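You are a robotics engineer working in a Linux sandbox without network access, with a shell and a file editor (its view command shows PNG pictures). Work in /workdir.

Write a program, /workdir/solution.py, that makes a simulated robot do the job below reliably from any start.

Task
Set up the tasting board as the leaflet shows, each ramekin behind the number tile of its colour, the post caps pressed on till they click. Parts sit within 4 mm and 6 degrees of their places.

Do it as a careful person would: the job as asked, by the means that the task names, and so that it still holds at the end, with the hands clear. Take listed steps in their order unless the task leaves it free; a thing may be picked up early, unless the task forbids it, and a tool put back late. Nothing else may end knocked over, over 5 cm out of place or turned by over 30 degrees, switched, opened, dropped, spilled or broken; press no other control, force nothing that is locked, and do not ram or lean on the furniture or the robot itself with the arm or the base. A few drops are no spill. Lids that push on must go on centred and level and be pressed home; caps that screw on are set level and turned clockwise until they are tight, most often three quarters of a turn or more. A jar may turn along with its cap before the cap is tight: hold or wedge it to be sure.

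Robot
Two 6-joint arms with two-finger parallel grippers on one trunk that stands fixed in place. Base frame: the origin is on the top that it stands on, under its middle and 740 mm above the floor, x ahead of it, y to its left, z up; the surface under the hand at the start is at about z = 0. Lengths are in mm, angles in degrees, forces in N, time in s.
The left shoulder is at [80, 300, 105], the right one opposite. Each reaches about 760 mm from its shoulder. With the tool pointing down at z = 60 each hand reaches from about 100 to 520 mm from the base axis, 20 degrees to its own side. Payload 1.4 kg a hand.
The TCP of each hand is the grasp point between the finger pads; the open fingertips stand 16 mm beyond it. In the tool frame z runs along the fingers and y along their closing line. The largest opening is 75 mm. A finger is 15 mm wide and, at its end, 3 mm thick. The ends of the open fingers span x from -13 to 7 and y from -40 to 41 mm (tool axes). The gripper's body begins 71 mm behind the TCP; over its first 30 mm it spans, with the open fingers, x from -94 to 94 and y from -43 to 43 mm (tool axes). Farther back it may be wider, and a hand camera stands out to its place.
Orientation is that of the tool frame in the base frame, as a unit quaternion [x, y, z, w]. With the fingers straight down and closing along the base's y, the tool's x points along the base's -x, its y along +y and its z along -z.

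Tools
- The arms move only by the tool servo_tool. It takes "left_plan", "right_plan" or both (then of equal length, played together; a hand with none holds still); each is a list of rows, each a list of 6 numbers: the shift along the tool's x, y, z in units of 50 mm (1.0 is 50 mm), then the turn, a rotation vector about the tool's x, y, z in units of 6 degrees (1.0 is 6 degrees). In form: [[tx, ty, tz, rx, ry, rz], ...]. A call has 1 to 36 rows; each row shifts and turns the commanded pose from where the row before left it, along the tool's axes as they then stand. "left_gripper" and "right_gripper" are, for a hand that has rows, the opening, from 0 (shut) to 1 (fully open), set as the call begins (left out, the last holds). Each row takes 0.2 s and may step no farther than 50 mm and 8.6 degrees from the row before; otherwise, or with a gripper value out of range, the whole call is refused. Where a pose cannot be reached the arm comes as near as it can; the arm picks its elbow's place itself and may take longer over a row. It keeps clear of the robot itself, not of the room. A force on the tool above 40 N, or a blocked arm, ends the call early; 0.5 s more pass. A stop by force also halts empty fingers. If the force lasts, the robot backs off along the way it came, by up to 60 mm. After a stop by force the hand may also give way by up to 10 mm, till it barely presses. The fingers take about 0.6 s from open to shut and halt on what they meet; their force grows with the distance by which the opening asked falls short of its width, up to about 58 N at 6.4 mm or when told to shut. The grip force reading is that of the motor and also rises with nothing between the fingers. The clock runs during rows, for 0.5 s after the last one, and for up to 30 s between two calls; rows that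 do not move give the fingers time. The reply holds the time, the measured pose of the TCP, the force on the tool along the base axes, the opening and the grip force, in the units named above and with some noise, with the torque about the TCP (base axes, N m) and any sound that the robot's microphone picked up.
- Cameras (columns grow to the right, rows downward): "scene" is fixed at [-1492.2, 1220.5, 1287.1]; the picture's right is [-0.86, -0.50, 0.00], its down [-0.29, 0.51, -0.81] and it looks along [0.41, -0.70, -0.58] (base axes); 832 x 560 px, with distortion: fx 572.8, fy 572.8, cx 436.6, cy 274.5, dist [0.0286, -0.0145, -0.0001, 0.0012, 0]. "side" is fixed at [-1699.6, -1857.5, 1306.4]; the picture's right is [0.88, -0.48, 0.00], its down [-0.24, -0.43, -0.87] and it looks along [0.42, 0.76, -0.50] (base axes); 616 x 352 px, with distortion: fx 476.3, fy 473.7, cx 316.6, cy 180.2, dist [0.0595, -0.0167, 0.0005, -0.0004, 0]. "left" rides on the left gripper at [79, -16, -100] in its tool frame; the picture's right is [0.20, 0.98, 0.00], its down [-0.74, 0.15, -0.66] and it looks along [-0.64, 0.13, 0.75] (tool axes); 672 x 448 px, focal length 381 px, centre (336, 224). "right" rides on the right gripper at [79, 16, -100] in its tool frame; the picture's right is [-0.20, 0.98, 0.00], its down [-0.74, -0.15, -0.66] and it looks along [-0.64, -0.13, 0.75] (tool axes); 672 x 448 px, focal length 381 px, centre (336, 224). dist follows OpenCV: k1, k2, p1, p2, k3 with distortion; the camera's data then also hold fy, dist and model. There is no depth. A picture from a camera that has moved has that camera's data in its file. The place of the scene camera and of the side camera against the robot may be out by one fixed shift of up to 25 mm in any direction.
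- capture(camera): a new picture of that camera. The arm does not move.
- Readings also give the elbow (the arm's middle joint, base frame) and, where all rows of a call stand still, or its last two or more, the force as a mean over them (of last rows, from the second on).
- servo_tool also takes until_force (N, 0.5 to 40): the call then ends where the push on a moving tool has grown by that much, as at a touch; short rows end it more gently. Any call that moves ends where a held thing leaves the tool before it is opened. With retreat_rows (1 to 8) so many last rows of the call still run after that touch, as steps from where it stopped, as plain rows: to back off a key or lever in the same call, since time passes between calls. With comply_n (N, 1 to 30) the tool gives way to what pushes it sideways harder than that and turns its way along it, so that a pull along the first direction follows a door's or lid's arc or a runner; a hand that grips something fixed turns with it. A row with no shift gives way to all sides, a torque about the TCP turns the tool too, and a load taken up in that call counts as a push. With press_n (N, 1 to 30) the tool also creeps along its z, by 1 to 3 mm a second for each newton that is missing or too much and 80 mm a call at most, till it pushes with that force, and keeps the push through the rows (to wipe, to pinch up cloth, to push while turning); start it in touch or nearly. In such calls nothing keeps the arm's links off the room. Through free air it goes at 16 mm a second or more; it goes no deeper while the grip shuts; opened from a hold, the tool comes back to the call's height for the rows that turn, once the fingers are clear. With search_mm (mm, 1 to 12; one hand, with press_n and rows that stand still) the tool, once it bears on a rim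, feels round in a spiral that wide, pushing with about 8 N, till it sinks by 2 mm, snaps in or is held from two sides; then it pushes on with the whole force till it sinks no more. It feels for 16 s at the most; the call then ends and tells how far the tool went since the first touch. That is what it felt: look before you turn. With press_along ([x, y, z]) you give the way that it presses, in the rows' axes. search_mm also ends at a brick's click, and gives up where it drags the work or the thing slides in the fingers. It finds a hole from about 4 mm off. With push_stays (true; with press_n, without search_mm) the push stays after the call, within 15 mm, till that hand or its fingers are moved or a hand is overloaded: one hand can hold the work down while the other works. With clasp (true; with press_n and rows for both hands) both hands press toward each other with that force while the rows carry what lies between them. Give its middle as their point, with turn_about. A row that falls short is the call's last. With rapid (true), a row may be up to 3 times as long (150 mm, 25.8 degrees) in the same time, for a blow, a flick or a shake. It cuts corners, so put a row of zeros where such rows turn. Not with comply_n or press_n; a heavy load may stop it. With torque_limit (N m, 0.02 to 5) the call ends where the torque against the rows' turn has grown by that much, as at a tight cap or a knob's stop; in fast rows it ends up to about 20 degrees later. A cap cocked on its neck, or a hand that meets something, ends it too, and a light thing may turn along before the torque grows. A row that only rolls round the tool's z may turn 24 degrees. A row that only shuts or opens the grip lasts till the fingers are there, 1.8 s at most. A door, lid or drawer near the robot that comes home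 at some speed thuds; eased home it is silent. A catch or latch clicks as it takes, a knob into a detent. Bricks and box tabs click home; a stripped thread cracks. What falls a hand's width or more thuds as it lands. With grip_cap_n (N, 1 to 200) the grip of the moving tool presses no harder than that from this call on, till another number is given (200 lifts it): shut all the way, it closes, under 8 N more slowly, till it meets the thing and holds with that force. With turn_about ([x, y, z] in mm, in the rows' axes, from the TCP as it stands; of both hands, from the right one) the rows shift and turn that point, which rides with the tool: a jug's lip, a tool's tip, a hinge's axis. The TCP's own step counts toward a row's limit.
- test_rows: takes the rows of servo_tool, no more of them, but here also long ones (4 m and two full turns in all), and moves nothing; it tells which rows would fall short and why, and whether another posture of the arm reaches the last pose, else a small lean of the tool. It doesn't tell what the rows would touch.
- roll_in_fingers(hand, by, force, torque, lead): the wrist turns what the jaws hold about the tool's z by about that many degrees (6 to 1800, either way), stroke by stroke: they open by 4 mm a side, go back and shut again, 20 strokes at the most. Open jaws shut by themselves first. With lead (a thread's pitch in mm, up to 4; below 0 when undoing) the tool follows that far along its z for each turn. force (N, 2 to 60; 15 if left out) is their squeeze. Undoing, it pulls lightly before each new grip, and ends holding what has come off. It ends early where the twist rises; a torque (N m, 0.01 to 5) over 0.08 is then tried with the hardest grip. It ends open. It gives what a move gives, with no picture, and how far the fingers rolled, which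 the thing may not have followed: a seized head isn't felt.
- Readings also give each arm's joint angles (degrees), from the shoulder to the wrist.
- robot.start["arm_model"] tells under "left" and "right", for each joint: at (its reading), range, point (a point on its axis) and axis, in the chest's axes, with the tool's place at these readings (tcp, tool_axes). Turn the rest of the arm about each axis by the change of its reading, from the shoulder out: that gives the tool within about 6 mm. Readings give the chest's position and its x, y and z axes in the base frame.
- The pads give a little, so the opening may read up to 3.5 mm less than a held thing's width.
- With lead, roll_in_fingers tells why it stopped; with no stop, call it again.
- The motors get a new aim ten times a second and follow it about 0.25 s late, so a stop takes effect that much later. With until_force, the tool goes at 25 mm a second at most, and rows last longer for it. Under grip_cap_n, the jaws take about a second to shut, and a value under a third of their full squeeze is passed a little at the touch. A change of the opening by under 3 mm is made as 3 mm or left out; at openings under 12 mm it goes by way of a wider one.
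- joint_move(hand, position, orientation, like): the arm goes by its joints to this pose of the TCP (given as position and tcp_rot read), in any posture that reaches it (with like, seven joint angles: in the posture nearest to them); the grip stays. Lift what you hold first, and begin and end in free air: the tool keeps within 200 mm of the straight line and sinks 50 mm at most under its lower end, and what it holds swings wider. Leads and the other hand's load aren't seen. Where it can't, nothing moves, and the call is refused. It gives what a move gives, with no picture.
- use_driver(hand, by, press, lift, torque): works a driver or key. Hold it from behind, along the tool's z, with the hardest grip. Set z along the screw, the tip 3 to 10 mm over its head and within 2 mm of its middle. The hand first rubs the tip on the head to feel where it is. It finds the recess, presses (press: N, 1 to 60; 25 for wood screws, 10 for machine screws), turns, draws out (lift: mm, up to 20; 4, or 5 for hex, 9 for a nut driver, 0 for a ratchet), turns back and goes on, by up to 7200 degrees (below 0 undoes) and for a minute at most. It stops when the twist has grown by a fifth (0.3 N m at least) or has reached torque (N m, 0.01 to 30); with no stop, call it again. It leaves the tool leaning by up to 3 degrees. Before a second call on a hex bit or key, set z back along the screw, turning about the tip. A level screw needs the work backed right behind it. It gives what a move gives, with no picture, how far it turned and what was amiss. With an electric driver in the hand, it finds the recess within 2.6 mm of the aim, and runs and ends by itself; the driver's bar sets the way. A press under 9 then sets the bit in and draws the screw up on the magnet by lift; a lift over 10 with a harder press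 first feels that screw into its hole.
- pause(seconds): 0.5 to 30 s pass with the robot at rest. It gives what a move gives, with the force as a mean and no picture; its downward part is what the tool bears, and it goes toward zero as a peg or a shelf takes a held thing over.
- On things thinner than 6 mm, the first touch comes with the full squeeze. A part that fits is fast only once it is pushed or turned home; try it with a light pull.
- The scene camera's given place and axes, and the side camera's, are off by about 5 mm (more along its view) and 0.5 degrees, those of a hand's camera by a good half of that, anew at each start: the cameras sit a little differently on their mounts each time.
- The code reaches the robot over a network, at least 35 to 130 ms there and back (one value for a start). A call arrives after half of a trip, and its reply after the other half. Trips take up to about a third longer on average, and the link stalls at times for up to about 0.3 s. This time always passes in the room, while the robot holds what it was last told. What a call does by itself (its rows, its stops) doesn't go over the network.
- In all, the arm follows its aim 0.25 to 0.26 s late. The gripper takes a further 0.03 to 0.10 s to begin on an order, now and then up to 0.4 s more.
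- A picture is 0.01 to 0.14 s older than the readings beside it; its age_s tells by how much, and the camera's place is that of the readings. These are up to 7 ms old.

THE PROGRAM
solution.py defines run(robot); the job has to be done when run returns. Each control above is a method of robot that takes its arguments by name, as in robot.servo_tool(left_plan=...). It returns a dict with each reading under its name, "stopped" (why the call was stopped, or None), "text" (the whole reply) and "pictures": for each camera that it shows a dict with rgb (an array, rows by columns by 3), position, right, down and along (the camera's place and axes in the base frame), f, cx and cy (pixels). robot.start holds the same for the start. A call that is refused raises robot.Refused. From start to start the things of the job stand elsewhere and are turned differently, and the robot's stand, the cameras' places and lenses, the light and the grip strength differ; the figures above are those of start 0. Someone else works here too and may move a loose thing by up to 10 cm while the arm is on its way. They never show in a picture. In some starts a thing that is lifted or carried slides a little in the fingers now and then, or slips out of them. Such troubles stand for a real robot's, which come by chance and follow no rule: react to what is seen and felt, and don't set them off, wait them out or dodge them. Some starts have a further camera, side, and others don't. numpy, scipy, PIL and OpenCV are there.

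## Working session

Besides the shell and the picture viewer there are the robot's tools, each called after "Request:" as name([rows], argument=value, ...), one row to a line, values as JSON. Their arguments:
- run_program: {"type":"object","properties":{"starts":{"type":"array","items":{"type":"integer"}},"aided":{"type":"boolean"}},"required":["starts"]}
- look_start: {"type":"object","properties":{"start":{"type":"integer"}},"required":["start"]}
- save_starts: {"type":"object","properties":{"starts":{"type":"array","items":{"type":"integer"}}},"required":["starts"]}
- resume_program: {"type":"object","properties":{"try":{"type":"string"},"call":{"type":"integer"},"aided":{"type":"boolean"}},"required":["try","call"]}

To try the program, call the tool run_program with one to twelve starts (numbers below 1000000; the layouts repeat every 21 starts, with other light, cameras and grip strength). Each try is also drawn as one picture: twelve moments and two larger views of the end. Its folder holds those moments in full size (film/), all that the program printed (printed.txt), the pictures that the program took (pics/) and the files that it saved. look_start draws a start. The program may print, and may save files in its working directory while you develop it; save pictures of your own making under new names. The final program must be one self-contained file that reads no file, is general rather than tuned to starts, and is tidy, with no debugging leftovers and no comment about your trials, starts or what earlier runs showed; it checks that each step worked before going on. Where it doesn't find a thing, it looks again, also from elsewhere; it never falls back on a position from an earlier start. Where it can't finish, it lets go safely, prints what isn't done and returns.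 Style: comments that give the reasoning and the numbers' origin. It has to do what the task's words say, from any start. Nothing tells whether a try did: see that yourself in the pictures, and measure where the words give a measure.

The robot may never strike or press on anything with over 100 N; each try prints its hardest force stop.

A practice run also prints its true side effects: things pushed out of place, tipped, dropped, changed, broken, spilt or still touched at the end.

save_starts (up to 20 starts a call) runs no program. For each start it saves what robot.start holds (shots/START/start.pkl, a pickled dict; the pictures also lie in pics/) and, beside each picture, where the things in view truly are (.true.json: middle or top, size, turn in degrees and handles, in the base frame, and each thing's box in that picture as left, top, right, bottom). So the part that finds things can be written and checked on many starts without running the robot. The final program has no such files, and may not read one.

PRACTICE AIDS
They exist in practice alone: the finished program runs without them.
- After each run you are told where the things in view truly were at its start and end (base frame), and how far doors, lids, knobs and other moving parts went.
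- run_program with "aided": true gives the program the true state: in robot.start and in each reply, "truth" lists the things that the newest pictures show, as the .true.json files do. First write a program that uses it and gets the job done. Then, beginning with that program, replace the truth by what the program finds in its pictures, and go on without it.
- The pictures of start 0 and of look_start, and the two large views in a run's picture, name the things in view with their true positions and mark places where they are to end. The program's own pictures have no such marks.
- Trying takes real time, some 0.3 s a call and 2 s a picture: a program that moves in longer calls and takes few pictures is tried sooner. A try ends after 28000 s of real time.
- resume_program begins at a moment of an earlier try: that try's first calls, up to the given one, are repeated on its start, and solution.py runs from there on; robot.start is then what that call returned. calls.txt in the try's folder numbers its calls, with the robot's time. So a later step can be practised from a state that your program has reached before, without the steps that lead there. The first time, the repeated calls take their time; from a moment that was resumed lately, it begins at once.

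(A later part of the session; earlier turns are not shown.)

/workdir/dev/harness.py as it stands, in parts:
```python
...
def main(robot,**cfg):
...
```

Request:
run_program(starts=[13], aided=true)

```text
start 13: the program ran to its end; ended at 330 s after 170 calls; force stops 0; side effects: flight cup3 is still touched; picture: runs/022_start13/film.png
truly, at the start (base frame, mm): tasting board middle [435.0, 34.0, 12.0], turned -76.0 degrees; tasting ramekin middle [389.0, 274.0, 17.0], turned -75.0 degrees; number tile middle [217.0, 44.0, 23.0], turned -92.0 degrees; tasting spoon middle [363.0, -321.0, 70.0], turned -78.0 degrees; tasting ramekin middle [308.0, 253.0, 17.0], turned -71.0 degrees; number tile middle [212.0, -100.0, 23.0], turned -92.0 degrees; tasting spoon middle [422.0, -302.0, 70.0], turned -8.0 degrees; tasting ramekin middle [436.0, 395.0, 17.0], turned -45.0 degrees; number tile middle [220.0, 116.0, 23.0], turned -92.0 degrees; tasting spoon middle [480.0, -297.0, 70.0], turned -78.0 degrees; tasting ramekin middle [276.0, 347.0, 17.0], turned -79.0 degrees; number tile middle [214.0, -28.0, 23.0], turned -92.0 degrees; tasting spoon middle [539.0, -285.0, 70.0], turned -78.0 degrees; rail post middle [390.0, -239.0, 49.0], turned -58.0 degrees; rail post middle [451.0, -201.0, 49.0], turned -58.0 degrees; spoon rail middle [319.0, -12.0, 6.0], turned -75.0 degrees
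truly, at the end (base frame, mm): tasting board middle [435.0, 34.0, 12.0], turned -76.0 degrees; tasting ramekin middle [402.0, 145.0, 33.0], turned -105.0 degrees; number tile middle [217.0, 44.0, 23.0], turned -92.0 degrees; tasting spoon middle [363.0, -321.0, 70.0], turned -78.0 degrees; tasting ramekin middle [420.0, 69.0, 33.0], turned -51.0 degrees; number tile middle [212.0, -100.0, 23.0], turned -92.0 degrees; tasting spoon middle [422.0, -302.0, 70.0], turned -8.0 degrees; tasting ramekin middle [439.0, -3.0, 33.0], turned -91.0 degrees; number tile middle [220.0, 116.0, 23.0], turned -92.0 degrees; tasting spoon middle [480.0, -297.0, 70.0], turned -78.0 degrees; tasting ramekin middle [457.0, -78.0, 46.0], turned -143.0 degrees; number tile middle [214.0, -28.0, 23.0], turned -92.0 degrees; tasting spoon middle [539.0, -285.0, 70.0], turned -78.0 degrees; rail post middle [390.0, -239.0, 49.0], turned -58.0 degrees; rail post middle [451.0, -201.0, 49.0], turned -58.0 degrees; spoon rail middle [319.0, -12.0, 6.0], turned -75.0 degrees

                                         ^^^^^^^^^^^^^^^^^^^^^^^^^^^^^^^^
RuntimeError: dev cutoff
```

```bash
cd /workdir && python3 dev/summ.py 022; grep -A60 DEVDROP runs/022_start13/log.txt | grep "locate ->\|TRUE\| at \|seek\|lodged\|inspect ->" | cut -c1-170 | head -30; cat > solution.py <<'EOF'
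import sys; sys.path[:0]=['/workdir/dev','/workdir/src']
import harness
def run(robot): harness.main(robot,tmax=3200,drops=dict(ramekin=3))
EOF
```

```text
start13 t=330 real=429  38:Lram11> !51[DEVDROP] seek:ramekin 59:Lram11>+ 82:Lram23> !93[DEVDROP] seek:ramekin 101:Lram18>+ 127:Lram17>+ 153:Lram35> TB@170
 53 seek ramekin1
 55     locate -> (np.float64(0.76), array([339.86, 230.99,  -1.46]))
 59   inspect -> 0.88
 59     locate -> (np.float64(0.74), array([337.79, 228.95,  -1.28]))
 59     TRUE ramekin [-208.55  -46.94   17.  ] yaw 2.0 tilt 0 est [-207.71  -48.32   16.38] -98.2 axis [-0.01  0.02  1.  ]
 59     at [338.83 230.35  16.25] axis [0.02 0.02 1.  ]
 95 seek ramekin2
 97     locate -> (np.float64(0.99), array([421.41, 319.92,  -1.34]))
101   inspect -> 0.8
101     locate -> (np.float64(0.81), array([419.71, 320.78,   0.26]))
101     TRUE ramekin [-275.55   52.21   17.  ] yaw 20.0 tilt 0 est [-276.5    51.61   17.1 ] -69.5 axis [0. 0. 1.]
101     at [419.71 320.58  17.14] axis [ 0. -0.  1.]
```

```bash
cd /workdir && cat > solution.py <<'EOF'
import sys; sys.path[:0]=['/workdir/dev','/workdir/src']
import harness
def run(robot): harness.main(robot,tmax=3000,drops=dict(ramekin=3,tile=1))
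EOF
cp -r src src_bak4
```

```text
(no output)
```

Request:
run_program(starts=[21,30,31,33,34,35,36,37,38,39,40,41], aided=true)

```text
start 21: the program ran to its end; ended at 1617 s after 820 calls; force stops 0; side effects: none; picture: runs/023_start21/film.png
truly, at the start (base frame, mm): tasting board middle [449.0, 32.0, 12.0], turned -82.0 degrees; tasting ramekin middle [483.0, 275.0, 17.0], turned -99.0 degrees; number tile middle [250.0, 114.0, 23.0], turned -98.0 degrees; tasting spoon middle [441.0, -375.0, 70.0], turned -59.0 degrees; tasting ramekin middle [398.0, 273.0, 17.0], turned -71.0 degrees; number tile middle [229.0, -28.0, 23.0], turned -98.0 degrees; tasting spoon middle [493.0, -345.0, 70.0], turned -59.0 degrees; tasting ramekin middle [460.0, 357.0, 17.0], turned -81.0 degrees; number tile middle [260.0, 185.0, 23.0], turned -98.0 degrees; tasting spoon middle [544.0, -314.0, 70.0], turned -59.0 degrees; tasting ramekin middle [333.0, 373.0, 17.0], turned -88.0 degrees; number tile middle [239.0, 43.0, 23.0], turned -98.0 degrees; tasting spoon middle [596.0, -284.0, 70.0], turned -59.0 degrees; rail post middle [441.0, -183.0, 49.0], turned -87.0 degrees; rail post middle [512.0, -179.0, 49.0], turned -87.0 degrees; spoon rail middle [343.0, 16.0, 6.0], turned -84.0 degrees
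truly, at the end (base frame, mm): tasting board middle [449.0, 32.0, 12.0], turned -82.0 degrees; tasting ramekin middle [428.0, 144.0, 33.0], turned -124.0 degrees; number tile middle [251.0, 119.0, 23.0], turned -98.0 degrees; tasting spoon middle [516.0, -74.0, 81.0], turned -83.0 degrees; tasting ramekin middle [437.0, 69.0, 33.0], turned -109.0 degrees; number tile middle [231.0, -24.0, 23.0], turned -98.0 degrees; tasting spoon middle [506.0, 2.0, 81.0], turned -82.0 degrees; tasting ramekin middle [447.0, -7.0, 33.0], turned -132.0 degrees; number tile middle [261.0, 190.0, 23.0], turned -98.0 degrees; tasting spoon middle [485.0, 151.0, 81.0], turned -83.0 degrees; tasting ramekin middle [457.0, -82.0, 33.0], turned -140.0 degrees; number tile middle [362.0, -90.0, 3.0], turned -85.0 degrees; tasting spoon middle [495.0, 77.0, 81.0], turned -81.0 degrees; rail post middle [479.0, 193.0, 53.0], turned 8.0 degrees; rail post middle [521.0, -116.0, 53.0], turned -82.0 degrees; spoon rail middle [500.0, 39.0, 80.0], turned -82.0 degrees
                       ~~~^~~~~~
TypeError: can't multiply sequence by non-int of type 'numpy.bool'

start 30: the simulator could not run this start; take another

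start 31: the program ran to its end; ended at 1894 s after 893 calls; force stops 0; side effects: none; picture: runs/023_start31/film.png
truly, at the start (base frame, mm): tasting board middle [445.0, -30.0, 12.0], turned -91.0 degrees; tasting ramekin middle [502.0, 216.0, 17.0], turned -91.0 degrees; number tile middle [244.0, 73.0, 23.0], turned -88.0 degrees; tasting spoon middle [417.0, -370.0, 70.0], turned -105.0 degrees; tasting ramekin middle [414.0, 206.0, 17.0], turned 144.0 degrees; number tile middle [248.0, -71.0, 23.0], turned -88.0 degrees; tasting spoon middle [475.0, -386.0, 70.0], turned -105.0 degrees; tasting ramekin middle [525.0, 305.0, 17.0], turned -92.0 degrees; number tile middle [242.0, 145.0, 23.0], turned -88.0 degrees; tasting spoon middle [533.0, -401.0, 70.0], turned -105.0 degrees; tasting ramekin middle [377.0, 326.0, 17.0], turned -81.0 degrees; number tile middle [246.0, 1.0, 23.0], turned -88.0 degrees; tasting spoon middle [590.0, -417.0, 70.0], turned -105.0 degrees; rail post middle [332.0, -269.0, 49.0], turned -99.0 degrees; rail post middle [403.0, -280.0, 49.0], turned -99.0 degrees; spoon rail middle [318.0, -30.0, 6.0], turned -99.0 degrees
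truly, at the end (base frame, mm): tasting board middle [445.0, -30.0, 12.0], turned -91.0 degrees; tasting ramekin middle [439.0, 84.0, 33.0], turned -107.0 degrees; number tile middle [316.0, -32.0, 20.0], turned -37.0 degrees; tasting ramekin middle [440.0, 8.0, 33.0], turned 52.0 degrees; number tile middle [249.0, -71.0, 23.0], turned -88.0 degrees; tasting ramekin middle [438.0, -68.0, 33.0], turned -136.0 degrees; number tile middle [243.0, 145.0, 23.0], turned -88.0 degrees; tasting spoon middle [498.0, 8.0, 81.0], turned -91.0 degrees; tasting ramekin middle [439.0, -144.0, 33.0], turned -130.0 degrees; number tile middle [247.0, 1.0, 23.0], turned -88.0 degrees; tasting spoon middle [498.0, 84.0, 81.0], turned -90.0 degrees; rail post middle [498.0, 126.0, 53.0], turned 0.0 degrees; rail post middle [495.0, -186.0, 53.0], turned -90.0 degrees; spoon rail middle [497.0, -29.0, 80.0], turned -91.0 degrees; post cap middle [495.0, -186.0, 95.0], turned -127.0 degrees; post cap middle [498.0, 126.0, 95.0], turned -127.0 degrees
                       ~~~^~~~~~
TypeError: can't multiply sequence by non-int of type 'numpy.bool'

start 33: the program ran to its end; ended at 1299 s after 647 calls; force stops 0; side effects: none; picture: runs/023_start33/film.png
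truly, at the start (base frame, mm): tasting board middle [405.0, -18.0, 12.0], turned -96.0 degrees; tasting ramekin middle [453.0, 228.0, 17.0], turned -93.0 degrees; number tile middle [210.0, -34.0, 23.0], turned -89.0 degrees; tasting spoon middle [324.0, -377.0, 70.0], turned -100.0 degrees; tasting ramekin middle [376.0, 214.0, 17.0], turned -78.0 degrees; number tile middle [212.0, -178.0, 23.0], turned -89.0 degrees; tasting spoon middle [384.0, -387.0, 70.0], turned -100.0 degrees; tasting ramekin middle [491.0, 316.0, 17.0], turned -129.0 degrees; number tile middle [209.0, 38.0, 23.0], turned -89.0 degrees; tasting spoon middle [443.0, -398.0, 70.0], turned -100.0 degrees; tasting ramekin middle [397.0, 338.0, 17.0], turned -77.0 degrees; number tile middle [211.0, -106.0, 23.0], turned -89.0 degrees; tasting spoon middle [502.0, -409.0, 70.0], turned -100.0 degrees; rail post middle [323.0, -263.0, 49.0], turned -118.0 degrees; rail post middle [386.0, -297.0, 49.0], turned -118.0 degrees; spoon rail middle [276.0, -5.0, 6.0], turned -90.0 degrees
truly, at the end (base frame, mm): tasting board middle [405.0, -18.0, 12.0], turned -96.0 degrees; tasting ramekin middle [410.0, 96.0, 33.0], turned -100.0 degrees; number tile middle [209.0, -27.0, 23.0], turned -89.0 degrees; tasting spoon middle [453.0, -61.0, 81.0], turned -96.0 degrees; tasting ramekin middle [403.0, 20.0, 33.0], turned -96.0 degrees; tasting spoon middle [468.0, 89.0, 81.0], turned -96.0 degrees; tasting ramekin middle [394.0, -56.0, 33.0], turned -176.0 degrees; number tile middle [208.0, 44.0, 23.0], turned -89.0 degrees; tasting spoon middle [445.0, -137.0, 81.0], turned -95.0 degrees; tasting ramekin middle [388.0, -131.0, 33.0], turned -128.0 degrees; number tile middle [311.0, 24.0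, 3.0], turned 111.0 degrees; tasting spoon middle [461.0, 15.0, 81.0], turned -95.0 degrees; rail post middle [441.0, -179.0, 53.0], turned -96.0 degrees; rail post middle [472.0, 131.0, 53.0], turned -5.0 degrees; spoon rail middle [456.0, -24.0, 80.0], turned -96.0 degrees; post cap middle [441.0, -179.0, 95.0], turned -140.0 degrees
                       ~~~^~~~~~
TypeError: can't multiply sequence by non-int of type 'numpy.bool'

start 34: the program ran to its end; ended at 1277 s after 653 calls; force stops 0; side effects: none; picture: runs/023_start34/film.png
truly, at the start (base frame, mm): tasting board middle [435.0, 34.0, 12.0], turned -76.0 degrees; tasting ramekin middle [389.0, 274.0, 17.0], turned -75.0 degrees; number tile middle [217.0, 44.0, 23.0], turned -92.0 degrees; tasting spoon middle [362.0, -319.0, 70.0], turned -79.0 degrees; tasting ramekin middle [308.0, 253.0, 17.0], turned -71.0 degrees; number tile middle [212.0, -100.0, 23.0], turned -92.0 degrees; tasting spoon middle [421.0, -307.0, 70.0], turned -14.0 degrees; tasting ramekin middle [436.0, 395.0, 17.0], turned -45.0 degrees; number tile middle [220.0, 116.0, 23.0], turned -92.0 degrees; tasting spoon middle [480.0, -295.0, 70.0], turned -79.0 degrees; tasting ramekin middle [276.0, 347.0, 17.0], turned -79.0 degrees; number tile middle [214.0, -28.0, 23.0], turned -92.0 degrees; tasting spoon middle [538.0, -281.0, 70.0], turned -79.0 degrees; rail post middle [390.0, -239.0, 49.0], turned -58.0 degrees; rail post middle [451.0, -201.0, 49.0], turned -58.0 degrees; spoon rail middle [319.0, -12.0, 6.0], turned -75.0 degrees
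truly, at the end (base frame, mm): tasting board middle [435.0, 34.0, 12.0], turned -76.0 degrees; tasting ramekin middle [402.0, 144.0, 33.0], turned -52.0 degrees; number tile middle [217.0, 46.0, 23.0], turned -92.0 degrees; tasting spoon middle [495.0, 9.0, 81.0], turned -75.0 degrees; tasting ramekin middle [420.0, 70.0, 33.0], turned -87.0 degrees; number tile middle [212.0, -98.0, 23.0], turned -92.0 degrees; tasting spoon middle [513.0, -63.0, 81.0], turned -76.0 degrees; tasting ramekin middle [439.0, -3.0, 33.0], turned -62.0 degrees; number tile middle [220.0, 118.0, 23.0], turned -92.0 degrees; tasting spoon middle [476.0, 85.0, 81.0], turned -75.0 degrees; tasting ramekin middle [456.0, -78.0, 33.0], turned 128.0 degrees; number tile middle [312.0, -36.0, 3.0], turned -72.0 degrees; tasting spoon middle [458.0, 158.0, 81.0], turned -77.0 degrees; rail post middle [449.0, 198.0, 53.0], turned 13.0 degrees; spoon rail middle [485.0, 47.0, 80.0], turned -76.0 degrees; post cap middle [449.0, 198.0, 95.0], turned -30.0 degrees
                       ~~~^~~~~~
TypeError: can't multiply sequence by non-int of type 'numpy.bool'

start 35: the program ran to its end; ended at 1629 s after 782 calls; force stops 0; side effects: none; picture: runs/023_start35/film.png
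truly, at the start (base frame, mm): tasting board middle [440.0, 37.0, 12.0], turned -75.0 degrees; tasting ramekin middle [439.0, 313.0, 17.0], turned -80.0 degrees; number tile middle [231.0, 121.0, 23.0], turned -81.0 degrees; tasting spoon middle [450.0, -364.0, 70.0], turned -59.0 degrees; tasting ramekin middle [328.0, 251.0, 17.0], turned -83.0 degrees; number tile middle [253.0, -21.0, 23.0], turned -81.0 degrees; tasting spoon middle [502.0, -333.0, 70.0], turned -59.0 degrees; tasting ramekin middle [524.0, 406.0, 17.0], turned -57.0 degrees; number tile middle [221.0, 192.0, 23.0], turned -81.0 degrees; tasting spoon middle [553.0, -302.0, 70.0], turned -59.0 degrees; tasting ramekin middle [340.0, 351.0, 17.0], turned -98.0 degrees; number tile middle [242.0, 50.0, 23.0], turned -81.0 degrees; tasting spoon middle [604.0, -271.0, 70.0], turned -59.0 degrees; rail post middle [368.0, -229.0, 49.0], turned -69.0 degrees; rail post middle [435.0, -203.0, 49.0], turned -69.0 degrees; spoon rail middle [316.0, 10.0, 6.0], turned -80.0 degrees
truly, at the end (base frame, mm): tasting board middle [440.0, 37.0, 12.0], turned -75.0 degrees; tasting ramekin middle [405.0, 147.0, 33.0], turned -77.0 degrees; number tile middle [362.0, 132.0, 27.0], turned -75.0 degrees; tasting spoon middle [520.0, -59.0, 81.0], turned -75.0 degrees; tasting ramekin middle [423.0, 73.0, 33.0], turned -98.0 degrees; number tile middle [255.0, -24.0, 23.0], turned -82.0 degrees; tasting spoon middle [499.0, 14.0, 81.0], turned -75.0 degrees; tasting ramekin middle [444.0, -1.0, 33.0], turned -105.0 degrees; number tile middle [223.0, 190.0, 23.0], turned -81.0 degrees; tasting spoon middle [460.0, 160.0, 81.0], turned -75.0 degrees; tasting ramekin middle [464.0, -75.0, 33.0], turned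 -179.0 degrees; number tile middle [415.0, -87.0, 32.0], turned -75.0 degrees; tasting spoon middle [479.0, 87.0, 81.0], turned -75.0 degrees; rail post middle [449.0, 201.0, 53.0], turned 15.0 degrees; rail post middle [530.0, -100.0, 53.0], turned -75.0 degrees; spoon rail middle [489.0, 50.0, 80.0], turned -75.0 degrees
                       ~~~^~~~~~
TypeError: can't multiply sequence by non-int of type 'numpy.bool'

start 36: the program ran to its end; ended at 1612 s after 816 calls; force stops 0; side effects: none; picture: runs/023_start36/film.png
truly, at the start (base frame, mm): tasting board middle [446.0, 11.0, 12.0], turned -90.0 degrees; tasting ramekin middle [457.0, 259.0, 17.0], turned -91.0 degrees; number tile middle [269.0, -77.0, 23.0], turned -99.0 degrees; tasting spoon middle [284.0, -387.0, 70.0], turned -67.0 degrees; tasting ramekin middle [365.0, 254.0, 17.0], turned -89.0 degrees; number tile middle [247.0, -219.0, 23.0], turned -99.0 degrees; tasting spoon middle [339.0, -363.0, 70.0], turned -67.0 degrees; tasting ramekin middle [535.0, 287.0, 17.0], turned -71.0 degrees; number tile middle [280.0, -6.0, 23.0], turned -99.0 degrees; tasting spoon middle [394.0, -339.0, 70.0], turned -67.0 degrees; tasting ramekin middle [393.0, 336.0, 17.0], turned -107.0 degrees; number tile middle [258.0, -148.0, 23.0], turned -99.0 degrees; tasting spoon middle [449.0, -315.0, 70.0], turned -67.0 degrees; rail post middle [346.0, -212.0, 49.0], turned -101.0 degrees; rail post middle [417.0, -225.0, 49.0], turned -101.0 degrees; spoon rail middle [341.0, 19.0, 6.0], turned -89.0 degrees
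truly, at the end (base frame, mm): tasting board middle [446.0, 11.0, 12.0], turned -90.0 degrees; tasting ramekin middle [438.0, 125.0, 33.0], turned -121.0 degrees; number tile middle [389.0, 125.0, 32.0], turned -89.0 degrees; tasting spoon middle [497.0, -26.0, 81.0], turned -90.0 degrees; tasting ramekin middle [440.0, 49.0, 33.0], turned -117.0 degrees; number tile middle [389.0, 48.0, 32.0], turned -90.0 degrees; tasting spoon middle [499.0, -103.0, 81.0], turned -90.0 degrees; tasting ramekin middle [439.0, -27.0, 33.0], turned -116.0 degrees; number tile middle [390.0, -28.0, 32.0], turned -89.0 degrees; tasting spoon middle [497.0, 49.0, 81.0], turned -90.0 degrees; tasting ramekin middle [441.0, -102.0, 33.0], turned -106.0 degrees; number tile middle [390.0, -103.0, 32.0], turned -89.0 degrees; tasting spoon middle [497.0, 126.0, 81.0], turned -90.0 degrees; rail post middle [496.0, 168.0, 53.0], turned 0.0 degrees; rail post middle [499.0, -144.0, 53.0], turned -89.0 degrees; spoon rail middle [497.0, 12.0, 80.0], turned -89.0 degrees
The tasting board is set up.

start 37: the program ran to its end; ended at 1443 s after 707 calls; force stops 0; side effects: none; picture: runs/023_start37/film.png
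truly, at the start (base frame, mm): tasting board middle [442.0, 33.0, 12.0], turned -78.0 degrees; tasting ramekin middle [437.0, 319.0, 17.0], turned -79.0 degrees; number tile middle [323.0, 31.0, 23.0], turned -85.0 degrees; tasting spoon middle [355.0, -324.0, 70.0], turned -65.0 degrees; tasting ramekin middle [257.0, 168.0, 17.0], turned -78.0 degrees; number tile middle [336.0, -112.0, 23.0], turned -85.0 degrees; tasting spoon middle [408.0, -298.0, 70.0], turned -2.0 degrees; tasting ramekin middle [560.0, 437.0, 17.0], turned -103.0 degrees; number tile middle [316.0, 103.0, 23.0], turned -85.0 degrees; tasting spoon middle [463.0, -273.0, 70.0], turned -65.0 degrees; tasting ramekin middle [365.0, 268.0, 17.0], turned -104.0 degrees; number tile middle [330.0, -40.0, 23.0], turned -85.0 degrees; tasting spoon middle [518.0, -247.0, 70.0], turned -65.0 degrees; rail post middle [435.0, -187.0, 49.0], turned -81.0 degrees; rail post middle [506.0, -176.0, 49.0], turned -81.0 degrees; spoon rail middle [173.0, -40.0, 6.0], turned -66.0 degrees
truly, at the end (base frame, mm): tasting board middle [442.0, 33.0, 12.0], turned -78.0 degrees; tasting ramekin middle [412.0, 144.0, 33.0], turned -84.0 degrees; number tile middle [323.0, 31.0, 23.0], turned -85.0 degrees; tasting spoon middle [469.0, 155.0, 81.0], turned -79.0 degrees; tasting ramekin middle [428.0, 68.0, 33.0], turned -78.0 degrees; number tile middle [334.0, -113.0, 23.0], turned -85.0 degrees; tasting spoon middle [501.0, 7.0, 81.0], turned -79.0 degrees; tasting ramekin middle [443.0, -5.0, 33.0], turned -151.0 degrees; number tile middle [316.0, 103.0, 23.0], turned -85.0 degrees; tasting spoon middle [516.0, -67.0, 81.0], turned -78.0 degrees; tasting ramekin middle [460.0, -80.0, 33.0], turned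 -153.0 degrees; number tile middle [330.0, -179.0, 3.0], turned 67.0 degrees; tasting spoon middle [485.0, 81.0, 81.0], turned -78.0 degrees; rail post middle [461.0, 196.0, 53.0], turned 12.0 degrees; rail post middle [525.0, -109.0, 53.0], turned -78.0 degrees; spoon rail middle [493.0, 44.0, 80.0], turned -78.0 degrees
                       ~~~^~~~~~
TypeError: can't multiply sequence by non-int of type 'numpy.bool'

start 38: the program ran to its end; ended at 1890 s after 759 calls; force stops 0; side effects: flight post0 on the floor; flight cap0 on the floor; flight post1 on the floor; flight cap1 on the floor; flight rail on the floor; picture: runs/023_start38/film.png
truly, at the start (base frame, mm): tasting board middle [484.0, 70.0, 12.0], turned -107.0 degrees; tasting ramekin middle [584.0, 300.0, 17.0], turned -111.0 degrees; number tile middle [304.0, 142.0, 23.0], turned -121.0 degrees; tasting spoon middle [279.0, -182.0, 70.0], turned -116.0 degrees; tasting ramekin middle [470.0, 325.0, 17.0], turned -98.0 degrees; number tile middle [229.0, 19.0, 23.0], turned -121.0 degrees; tasting spoon middle [333.0, -209.0, 70.0], turned -116.0 degrees; tasting ramekin middle [602.0, 414.0, 17.0], turned 84.0 degrees; number tile middle [341.0, 204.0, 23.0], turned -121.0 degrees; tasting spoon middle [386.0, -236.0, 70.0], turned -116.0 degrees; tasting ramekin middle [515.0, 396.0, 17.0], turned -113.0 degrees; number tile middle [267.0, 80.0, 23.0], turned -121.0 degrees; tasting spoon middle [439.0, -266.0, 70.0], turned -117.0 degrees; rail post middle [346.0, -128.0, 49.0], turned -109.0 degrees; rail post middle [414.0, -152.0, 49.0], turned -109.0 degrees; spoon rail middle [381.0, 108.0, 6.0], turned -103.0 degrees
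truly, at the end (base frame, mm): tasting board middle [484.0, 70.0, 12.0], turned -107.0 degrees; tasting ramekin middle [511.0, 180.0, 33.0], turned -130.0 degrees; number tile middle [304.0, 142.0, 23.0], turned -121.0 degrees; tasting spoon middle [566.0, 164.0, 81.0], turned -108.0 degrees; tasting ramekin middle [488.0, 109.0, 33.0], turned -116.0 degrees; number tile middle [229.0, 19.0, 23.0], turned -121.0 degrees; tasting spoon middle [564.0, 95.0, 79.0], turned -106.0 degrees; tasting ramekin middle [468.0, 35.0, 33.0], turned 50.0 degrees; number tile middle [341.0, 204.0, 23.0], turned -121.0 degrees; tasting spoon middle [386.0, -236.0, 70.0], turned -117.0 degrees; tasting ramekin middle [446.0, -36.0, 33.0], turned 108.0 degrees; number tile middle [267.0, 80.0, 23.0], turned -121.0 degrees; tasting spoon middle [439.0, -266.0, 70.0], turned -118.0 degrees; rail post middle [477.0, 665.0, -729.0], turned 128.0 degrees; rail post middle [288.0, 912.0, -729.0], turned 127.0 degrees; spoon rail middle [361.0, 772.0, -728.0], turned 127.0 degrees
                       ~~~^~~~~~
TypeError: can't multiply sequence by non-int of type 'numpy.bool'

start 39: the program ran to its end; ended at 1598 s after 787 calls; force stops 0; side effects: none; picture: runs/023_start39/film.png
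truly, at the start (base frame, mm): tasting board middle [401.0, 32.0, 12.0], turned -78.0 degrees; tasting ramekin middle [486.0, 325.0, 17.0], turned -83.0 degrees; number tile middle [258.0, 74.0, 23.0], turned -83.0 degrees; tasting spoon middle [377.0, -253.0, 70.0], turned -110.0 degrees; tasting ramekin middle [404.0, 264.0, 17.0], turned -77.0 degrees; number tile middle [276.0, -68.0, 23.0], turned -83.0 degrees; tasting spoon middle [433.0, -273.0, 70.0], turned -110.0 degrees; tasting ramekin middle [438.0, 429.0, 17.0], turned -91.0 degrees; number tile middle [248.0, 146.0, 23.0], turned -83.0 degrees; tasting spoon middle [490.0, -293.0, 70.0], turned -110.0 degrees; tasting ramekin middle [313.0, 318.0, 17.0], turned -79.0 degrees; number tile middle [267.0, 3.0, 23.0], turned -83.0 degrees; tasting spoon middle [546.0, -313.0, 70.0], turned -110.0 degrees; rail post middle [419.0, -185.0, 49.0], turned -83.0 degrees; rail post middle [490.0, -176.0, 49.0], turned -83.0 degrees; spoon rail middle [126.0, 31.0, 6.0], turned -98.0 degrees
truly, at the end (base frame, mm): tasting board middle [401.0, 32.0, 12.0], turned -78.0 degrees; tasting ramekin middle [372.0, 142.0, 33.0], turned -116.0 degrees; number tile middle [323.0, 132.0, 32.0], turned -78.0 degrees; tasting spoon middle [461.0, 5.0, 81.0], turned -79.0 degrees; tasting ramekin middle [387.0, 68.0, 33.0], turned -111.0 degrees; number tile middle [277.0, -73.0, 23.0], turned -83.0 degrees; tasting spoon middle [476.0, -68.0, 81.0], turned -79.0 degrees; tasting ramekin middle [404.0, -7.0, 33.0], turned -45.0 degrees; number tile middle [311.0, 5.0, 3.0], turned -75.0 degrees; tasting spoon middle [444.0, 80.0, 81.0], turned -78.0 degrees; tasting ramekin middle [419.0, -82.0, 33.0], turned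 -126.0 degrees; number tile middle [370.0, -90.0, 32.0], turned -78.0 degrees; tasting spoon middle [430.0, 155.0, 81.0], turned -79.0 degrees; rail post middle [420.0, 196.0, 53.0], turned 12.0 degrees; rail post middle [484.0, -110.0, 53.0], turned -78.0 degrees; spoon rail middle [453.0, 43.0, 80.0], turned -78.0 degrees
                       ~~~^~~~~~
TypeError: can't multiply sequence by non-int of type 'numpy.bool'

start 40: the program ran to its end; ended at 1411 s after 700 calls; force stops 0; side effects: none; picture: runs/023_start40/film.png
truly, at the start (base frame, mm): tasting board middle [418.0, 25.0, 12.0], turned -76.0 degrees; tasting ramekin middle [560.0, 273.0, 17.0], turned -111.0 degrees; number tile middle [273.0, 34.0, 23.0], turned -83.0 degrees; tasting spoon middle [448.0, -375.0, 70.0], turned -73.0 degrees; tasting ramekin middle [417.0, 254.0, 17.0], turned -91.0 degrees; number tile middle [290.0, -109.0, 23.0], turned -83.0 degrees; tasting spoon middle [505.0, -358.0, 70.0], turned -73.0 degrees; tasting ramekin middle [514.0, 356.0, 17.0], turned -103.0 degrees; number tile middle [264.0, 106.0, 23.0], turned -83.0 degrees; tasting spoon middle [563.0, -341.0, 70.0], turned -73.0 degrees; tasting ramekin middle [350.0, 355.0, 17.0], turned -100.0 degrees; number tile middle [282.0, -37.0, 23.0], turned -83.0 degrees; tasting spoon middle [620.0, -324.0, 70.0], turned -73.0 degrees; rail post middle [431.0, -198.0, 49.0], turned -98.0 degrees; rail post middle [502.0, -207.0, 49.0], turned -98.0 degrees; spoon rail middle [241.0, -119.0, 6.0], turned 97.0 degrees
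truly, at the end (base frame, mm): tasting board middle [418.0, 25.0, 12.0], turned -76.0 degrees; tasting ramekin middle [383.0, 135.0, 33.0], turned -142.0 degrees; number tile middle [335.0, 122.0, 32.0], turned -76.0 degrees; tasting spoon middle [496.0, -72.0, 81.0], turned -75.0 degrees; tasting ramekin middle [402.0, 61.0, 33.0], turned -123.0 degrees; tasting spoon middle [477.0, 1.0, 81.0], turned -74.0 degrees; tasting ramekin middle [422.0, -14.0, 33.0], turned -149.0 degrees; number tile middle [373.0, -26.0, 32.0], turned -76.0 degrees; tasting spoon middle [458.0, 74.0, 81.0], turned -77.0 degrees; tasting ramekin middle [440.0, -86.0, 33.0], turned -161.0 degrees; number tile middle [391.0, -100.0, 32.0], turned -75.0 degrees; tasting spoon middle [440.0, 148.0, 81.0], turned -77.0 degrees; rail post middle [507.0, -113.0, 53.0], turned -76.0 degrees; rail post middle [430.0, 189.0, 53.0], turned -76.0 degrees; spoon rail middle [468.0, 38.0, 80.0], turned 104.0 degrees; post cap middle [430.0, 189.0, 95.0], turned -71.0 degrees
The tasting board is set up.

start 41: the program ran to its end; ended at 1868 s after 763 calls; force stops 0; side effects: flight post1 on the floor; flight cap1 on the floor; picture: runs/023_start41/film.png
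truly, at the start (base frame, mm): tasting board middle [423.0, -33.0, 12.0], turned -86.0 degrees; tasting ramekin middle [489.0, 257.0, 17.0], turned -87.0 degrees; number tile middle [232.0, 76.0, 23.0], turned -89.0 degrees; tasting spoon middle [346.0, -330.0, 70.0], turned -87.0 degrees; tasting ramekin middle [373.0, 198.0, 17.0], turned -72.0 degrees; number tile middle [234.0, -68.0, 23.0], turned -89.0 degrees; tasting spoon middle [406.0, -327.0, 70.0], turned -87.0 degrees; tasting ramekin middle [503.0, 363.0, 17.0], turned -98.0 degrees; number tile middle [231.0, 148.0, 23.0], turned -89.0 degrees; tasting spoon middle [465.0, -324.0, 70.0], turned -87.0 degrees; tasting ramekin middle [330.0, 306.0, 17.0], turned -83.0 degrees; number tile middle [233.0, 4.0, 23.0], turned -89.0 degrees; tasting spoon middle [525.0, -322.0, 70.0], turned -87.0 degrees; rail post middle [396.0, -248.0, 49.0], turned -92.0 degrees; rail post middle [468.0, -251.0, 49.0], turned -92.0 degrees; spoon rail middle [306.0, 17.0, 6.0], turned -86.0 degrees
truly, at the end (base frame, mm): tasting board middle [247.0, 272.0, 11.0], turned -88.0 degrees; tasting ramekin middle [238.0, 387.0, 31.0], turned -151.0 degrees; number tile middle [120.0, 41.0, 23.0], turned -51.0 degrees; tasting spoon middle [346.0, -330.0, 70.0], turned -87.0 degrees; tasting ramekin middle [239.0, 310.0, 32.0], turned -106.0 degrees; number tile middle [214.0, -70.0, 23.0], turned -51.0 degrees; tasting spoon middle [406.0, -327.0, 70.0], turned -87.0 degrees; tasting ramekin middle [242.0, 234.0, 32.0], turned -156.0 degrees; number tile middle [75.0, 97.0, 23.0], turned -51.0 degrees; tasting spoon middle [465.0, -324.0, 70.0], turned -87.0 degrees; tasting ramekin middle [244.0, 158.0, 33.0],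 turned -30.0 degrees; number tile middle [168.0, -14.0, 23.0], turned -51.0 degrees; tasting spoon middle [525.0, -322.0, 70.0], turned -87.0 degrees; rail post middle [247.0, -229.0, 11.0], turned -50.0 degrees; rail post middle [466.0, 249.0, -730.0], turned 59.0 degrees; spoon rail middle [350.0, -109.0, 12.0], turned -140.0 degrees
Not in place: cap x 1, spoon x 4, tile x 4; the board can't be found
```

```bash
cd /workdir; ls; ls dev src runs | head -150; wc -l src/*; cat solution.py
```

```text
data
dev
pics
runs
shots
solution.py
src
src_bak1
src_bak2
src_bak3
src_bak4
start0
view
dev:
__pycache__
brief.sh
build.py
crop.py
data.py
ed.py
errm.py
exp1.py
fake.py
fing.py
fit0.py
harness.py
kin.py
lib0.py
logw.py
mont.py
mv.py
off.py
ov0.py
par.sh
pk.sh
replay.py
shapefit.py
smoke.py
stiff.py
stub.py
summ.py
t1.py
t10.py
t11.py
t12.py
t13.py
t14.py
t15.py
t16.py
t17.py
t18.py
t19.py
t2.py
t20.py
t21.py
t22.py
t23.py
t24.py
t25.py
t26.py
t27.py
t28.py
t29.py
t3.py
t30.py
t31.py
t32.py
t33.py
t34.py
t35.py
t36.py
t37.py
t38.py
t39.py
t4.py
t40.py
t41.py
t42.py
t43.py
t44.py
t45.py
t46.py
t47.py
t48.py
t49.py
t5.py
t50.py
t51.py
t52.py
t53.py
t54.py
t55.py
t6.py
t7.py
t8.py
t9.py
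tri0.py
truth.py
v1.py

runs:
003_start0
004_start0
005_start0
006_start0
007_start0
007_start1
007_start10
007_start2
007_start3
007_start4
007_start5
007_start6
007_start7
007_start8
007_start9
008_start11
008_start12
008_start13
008_start14
008_start15
008_start16
008_start17
008_start18
008_start19
008_start20
009_start7
010_start7
011_start7
012_start7
013_start7
014_start3
014_start7
015_start0
015_start3
015_start4
015_start7
016_start0
016_start3
016_start4
016_start7
017_start0
017_start3
017_start7
019_start7
020_start0
020_start1
020_start10
020_start11
020_start2
020_start3
020_start4
020_start5
020_start6
020_start7
020_start8
020_start9
021_start13
022_start13
023_start21
023_start31
023_start33
023_start34
      0 src/__pycache__
    181 src/a_geom.py
     98 src/b_arm.py
    262 src/c_shapes.py
    194 src/d_sight.py
    305 src/e_world.py
    184 src/f_plan.py
    374 src/g_scout.py
    666 src/h_job.py
     19 src/head.txt
   2283 total
import sys; sys.path[:0]=['/workdir/dev','/workdir/src']
import harness
def run(robot): harness.main(robot,tmax=3000,drops=dict(ramekin=3,tile=1))wc: src/__pycache__: Is a directory
```

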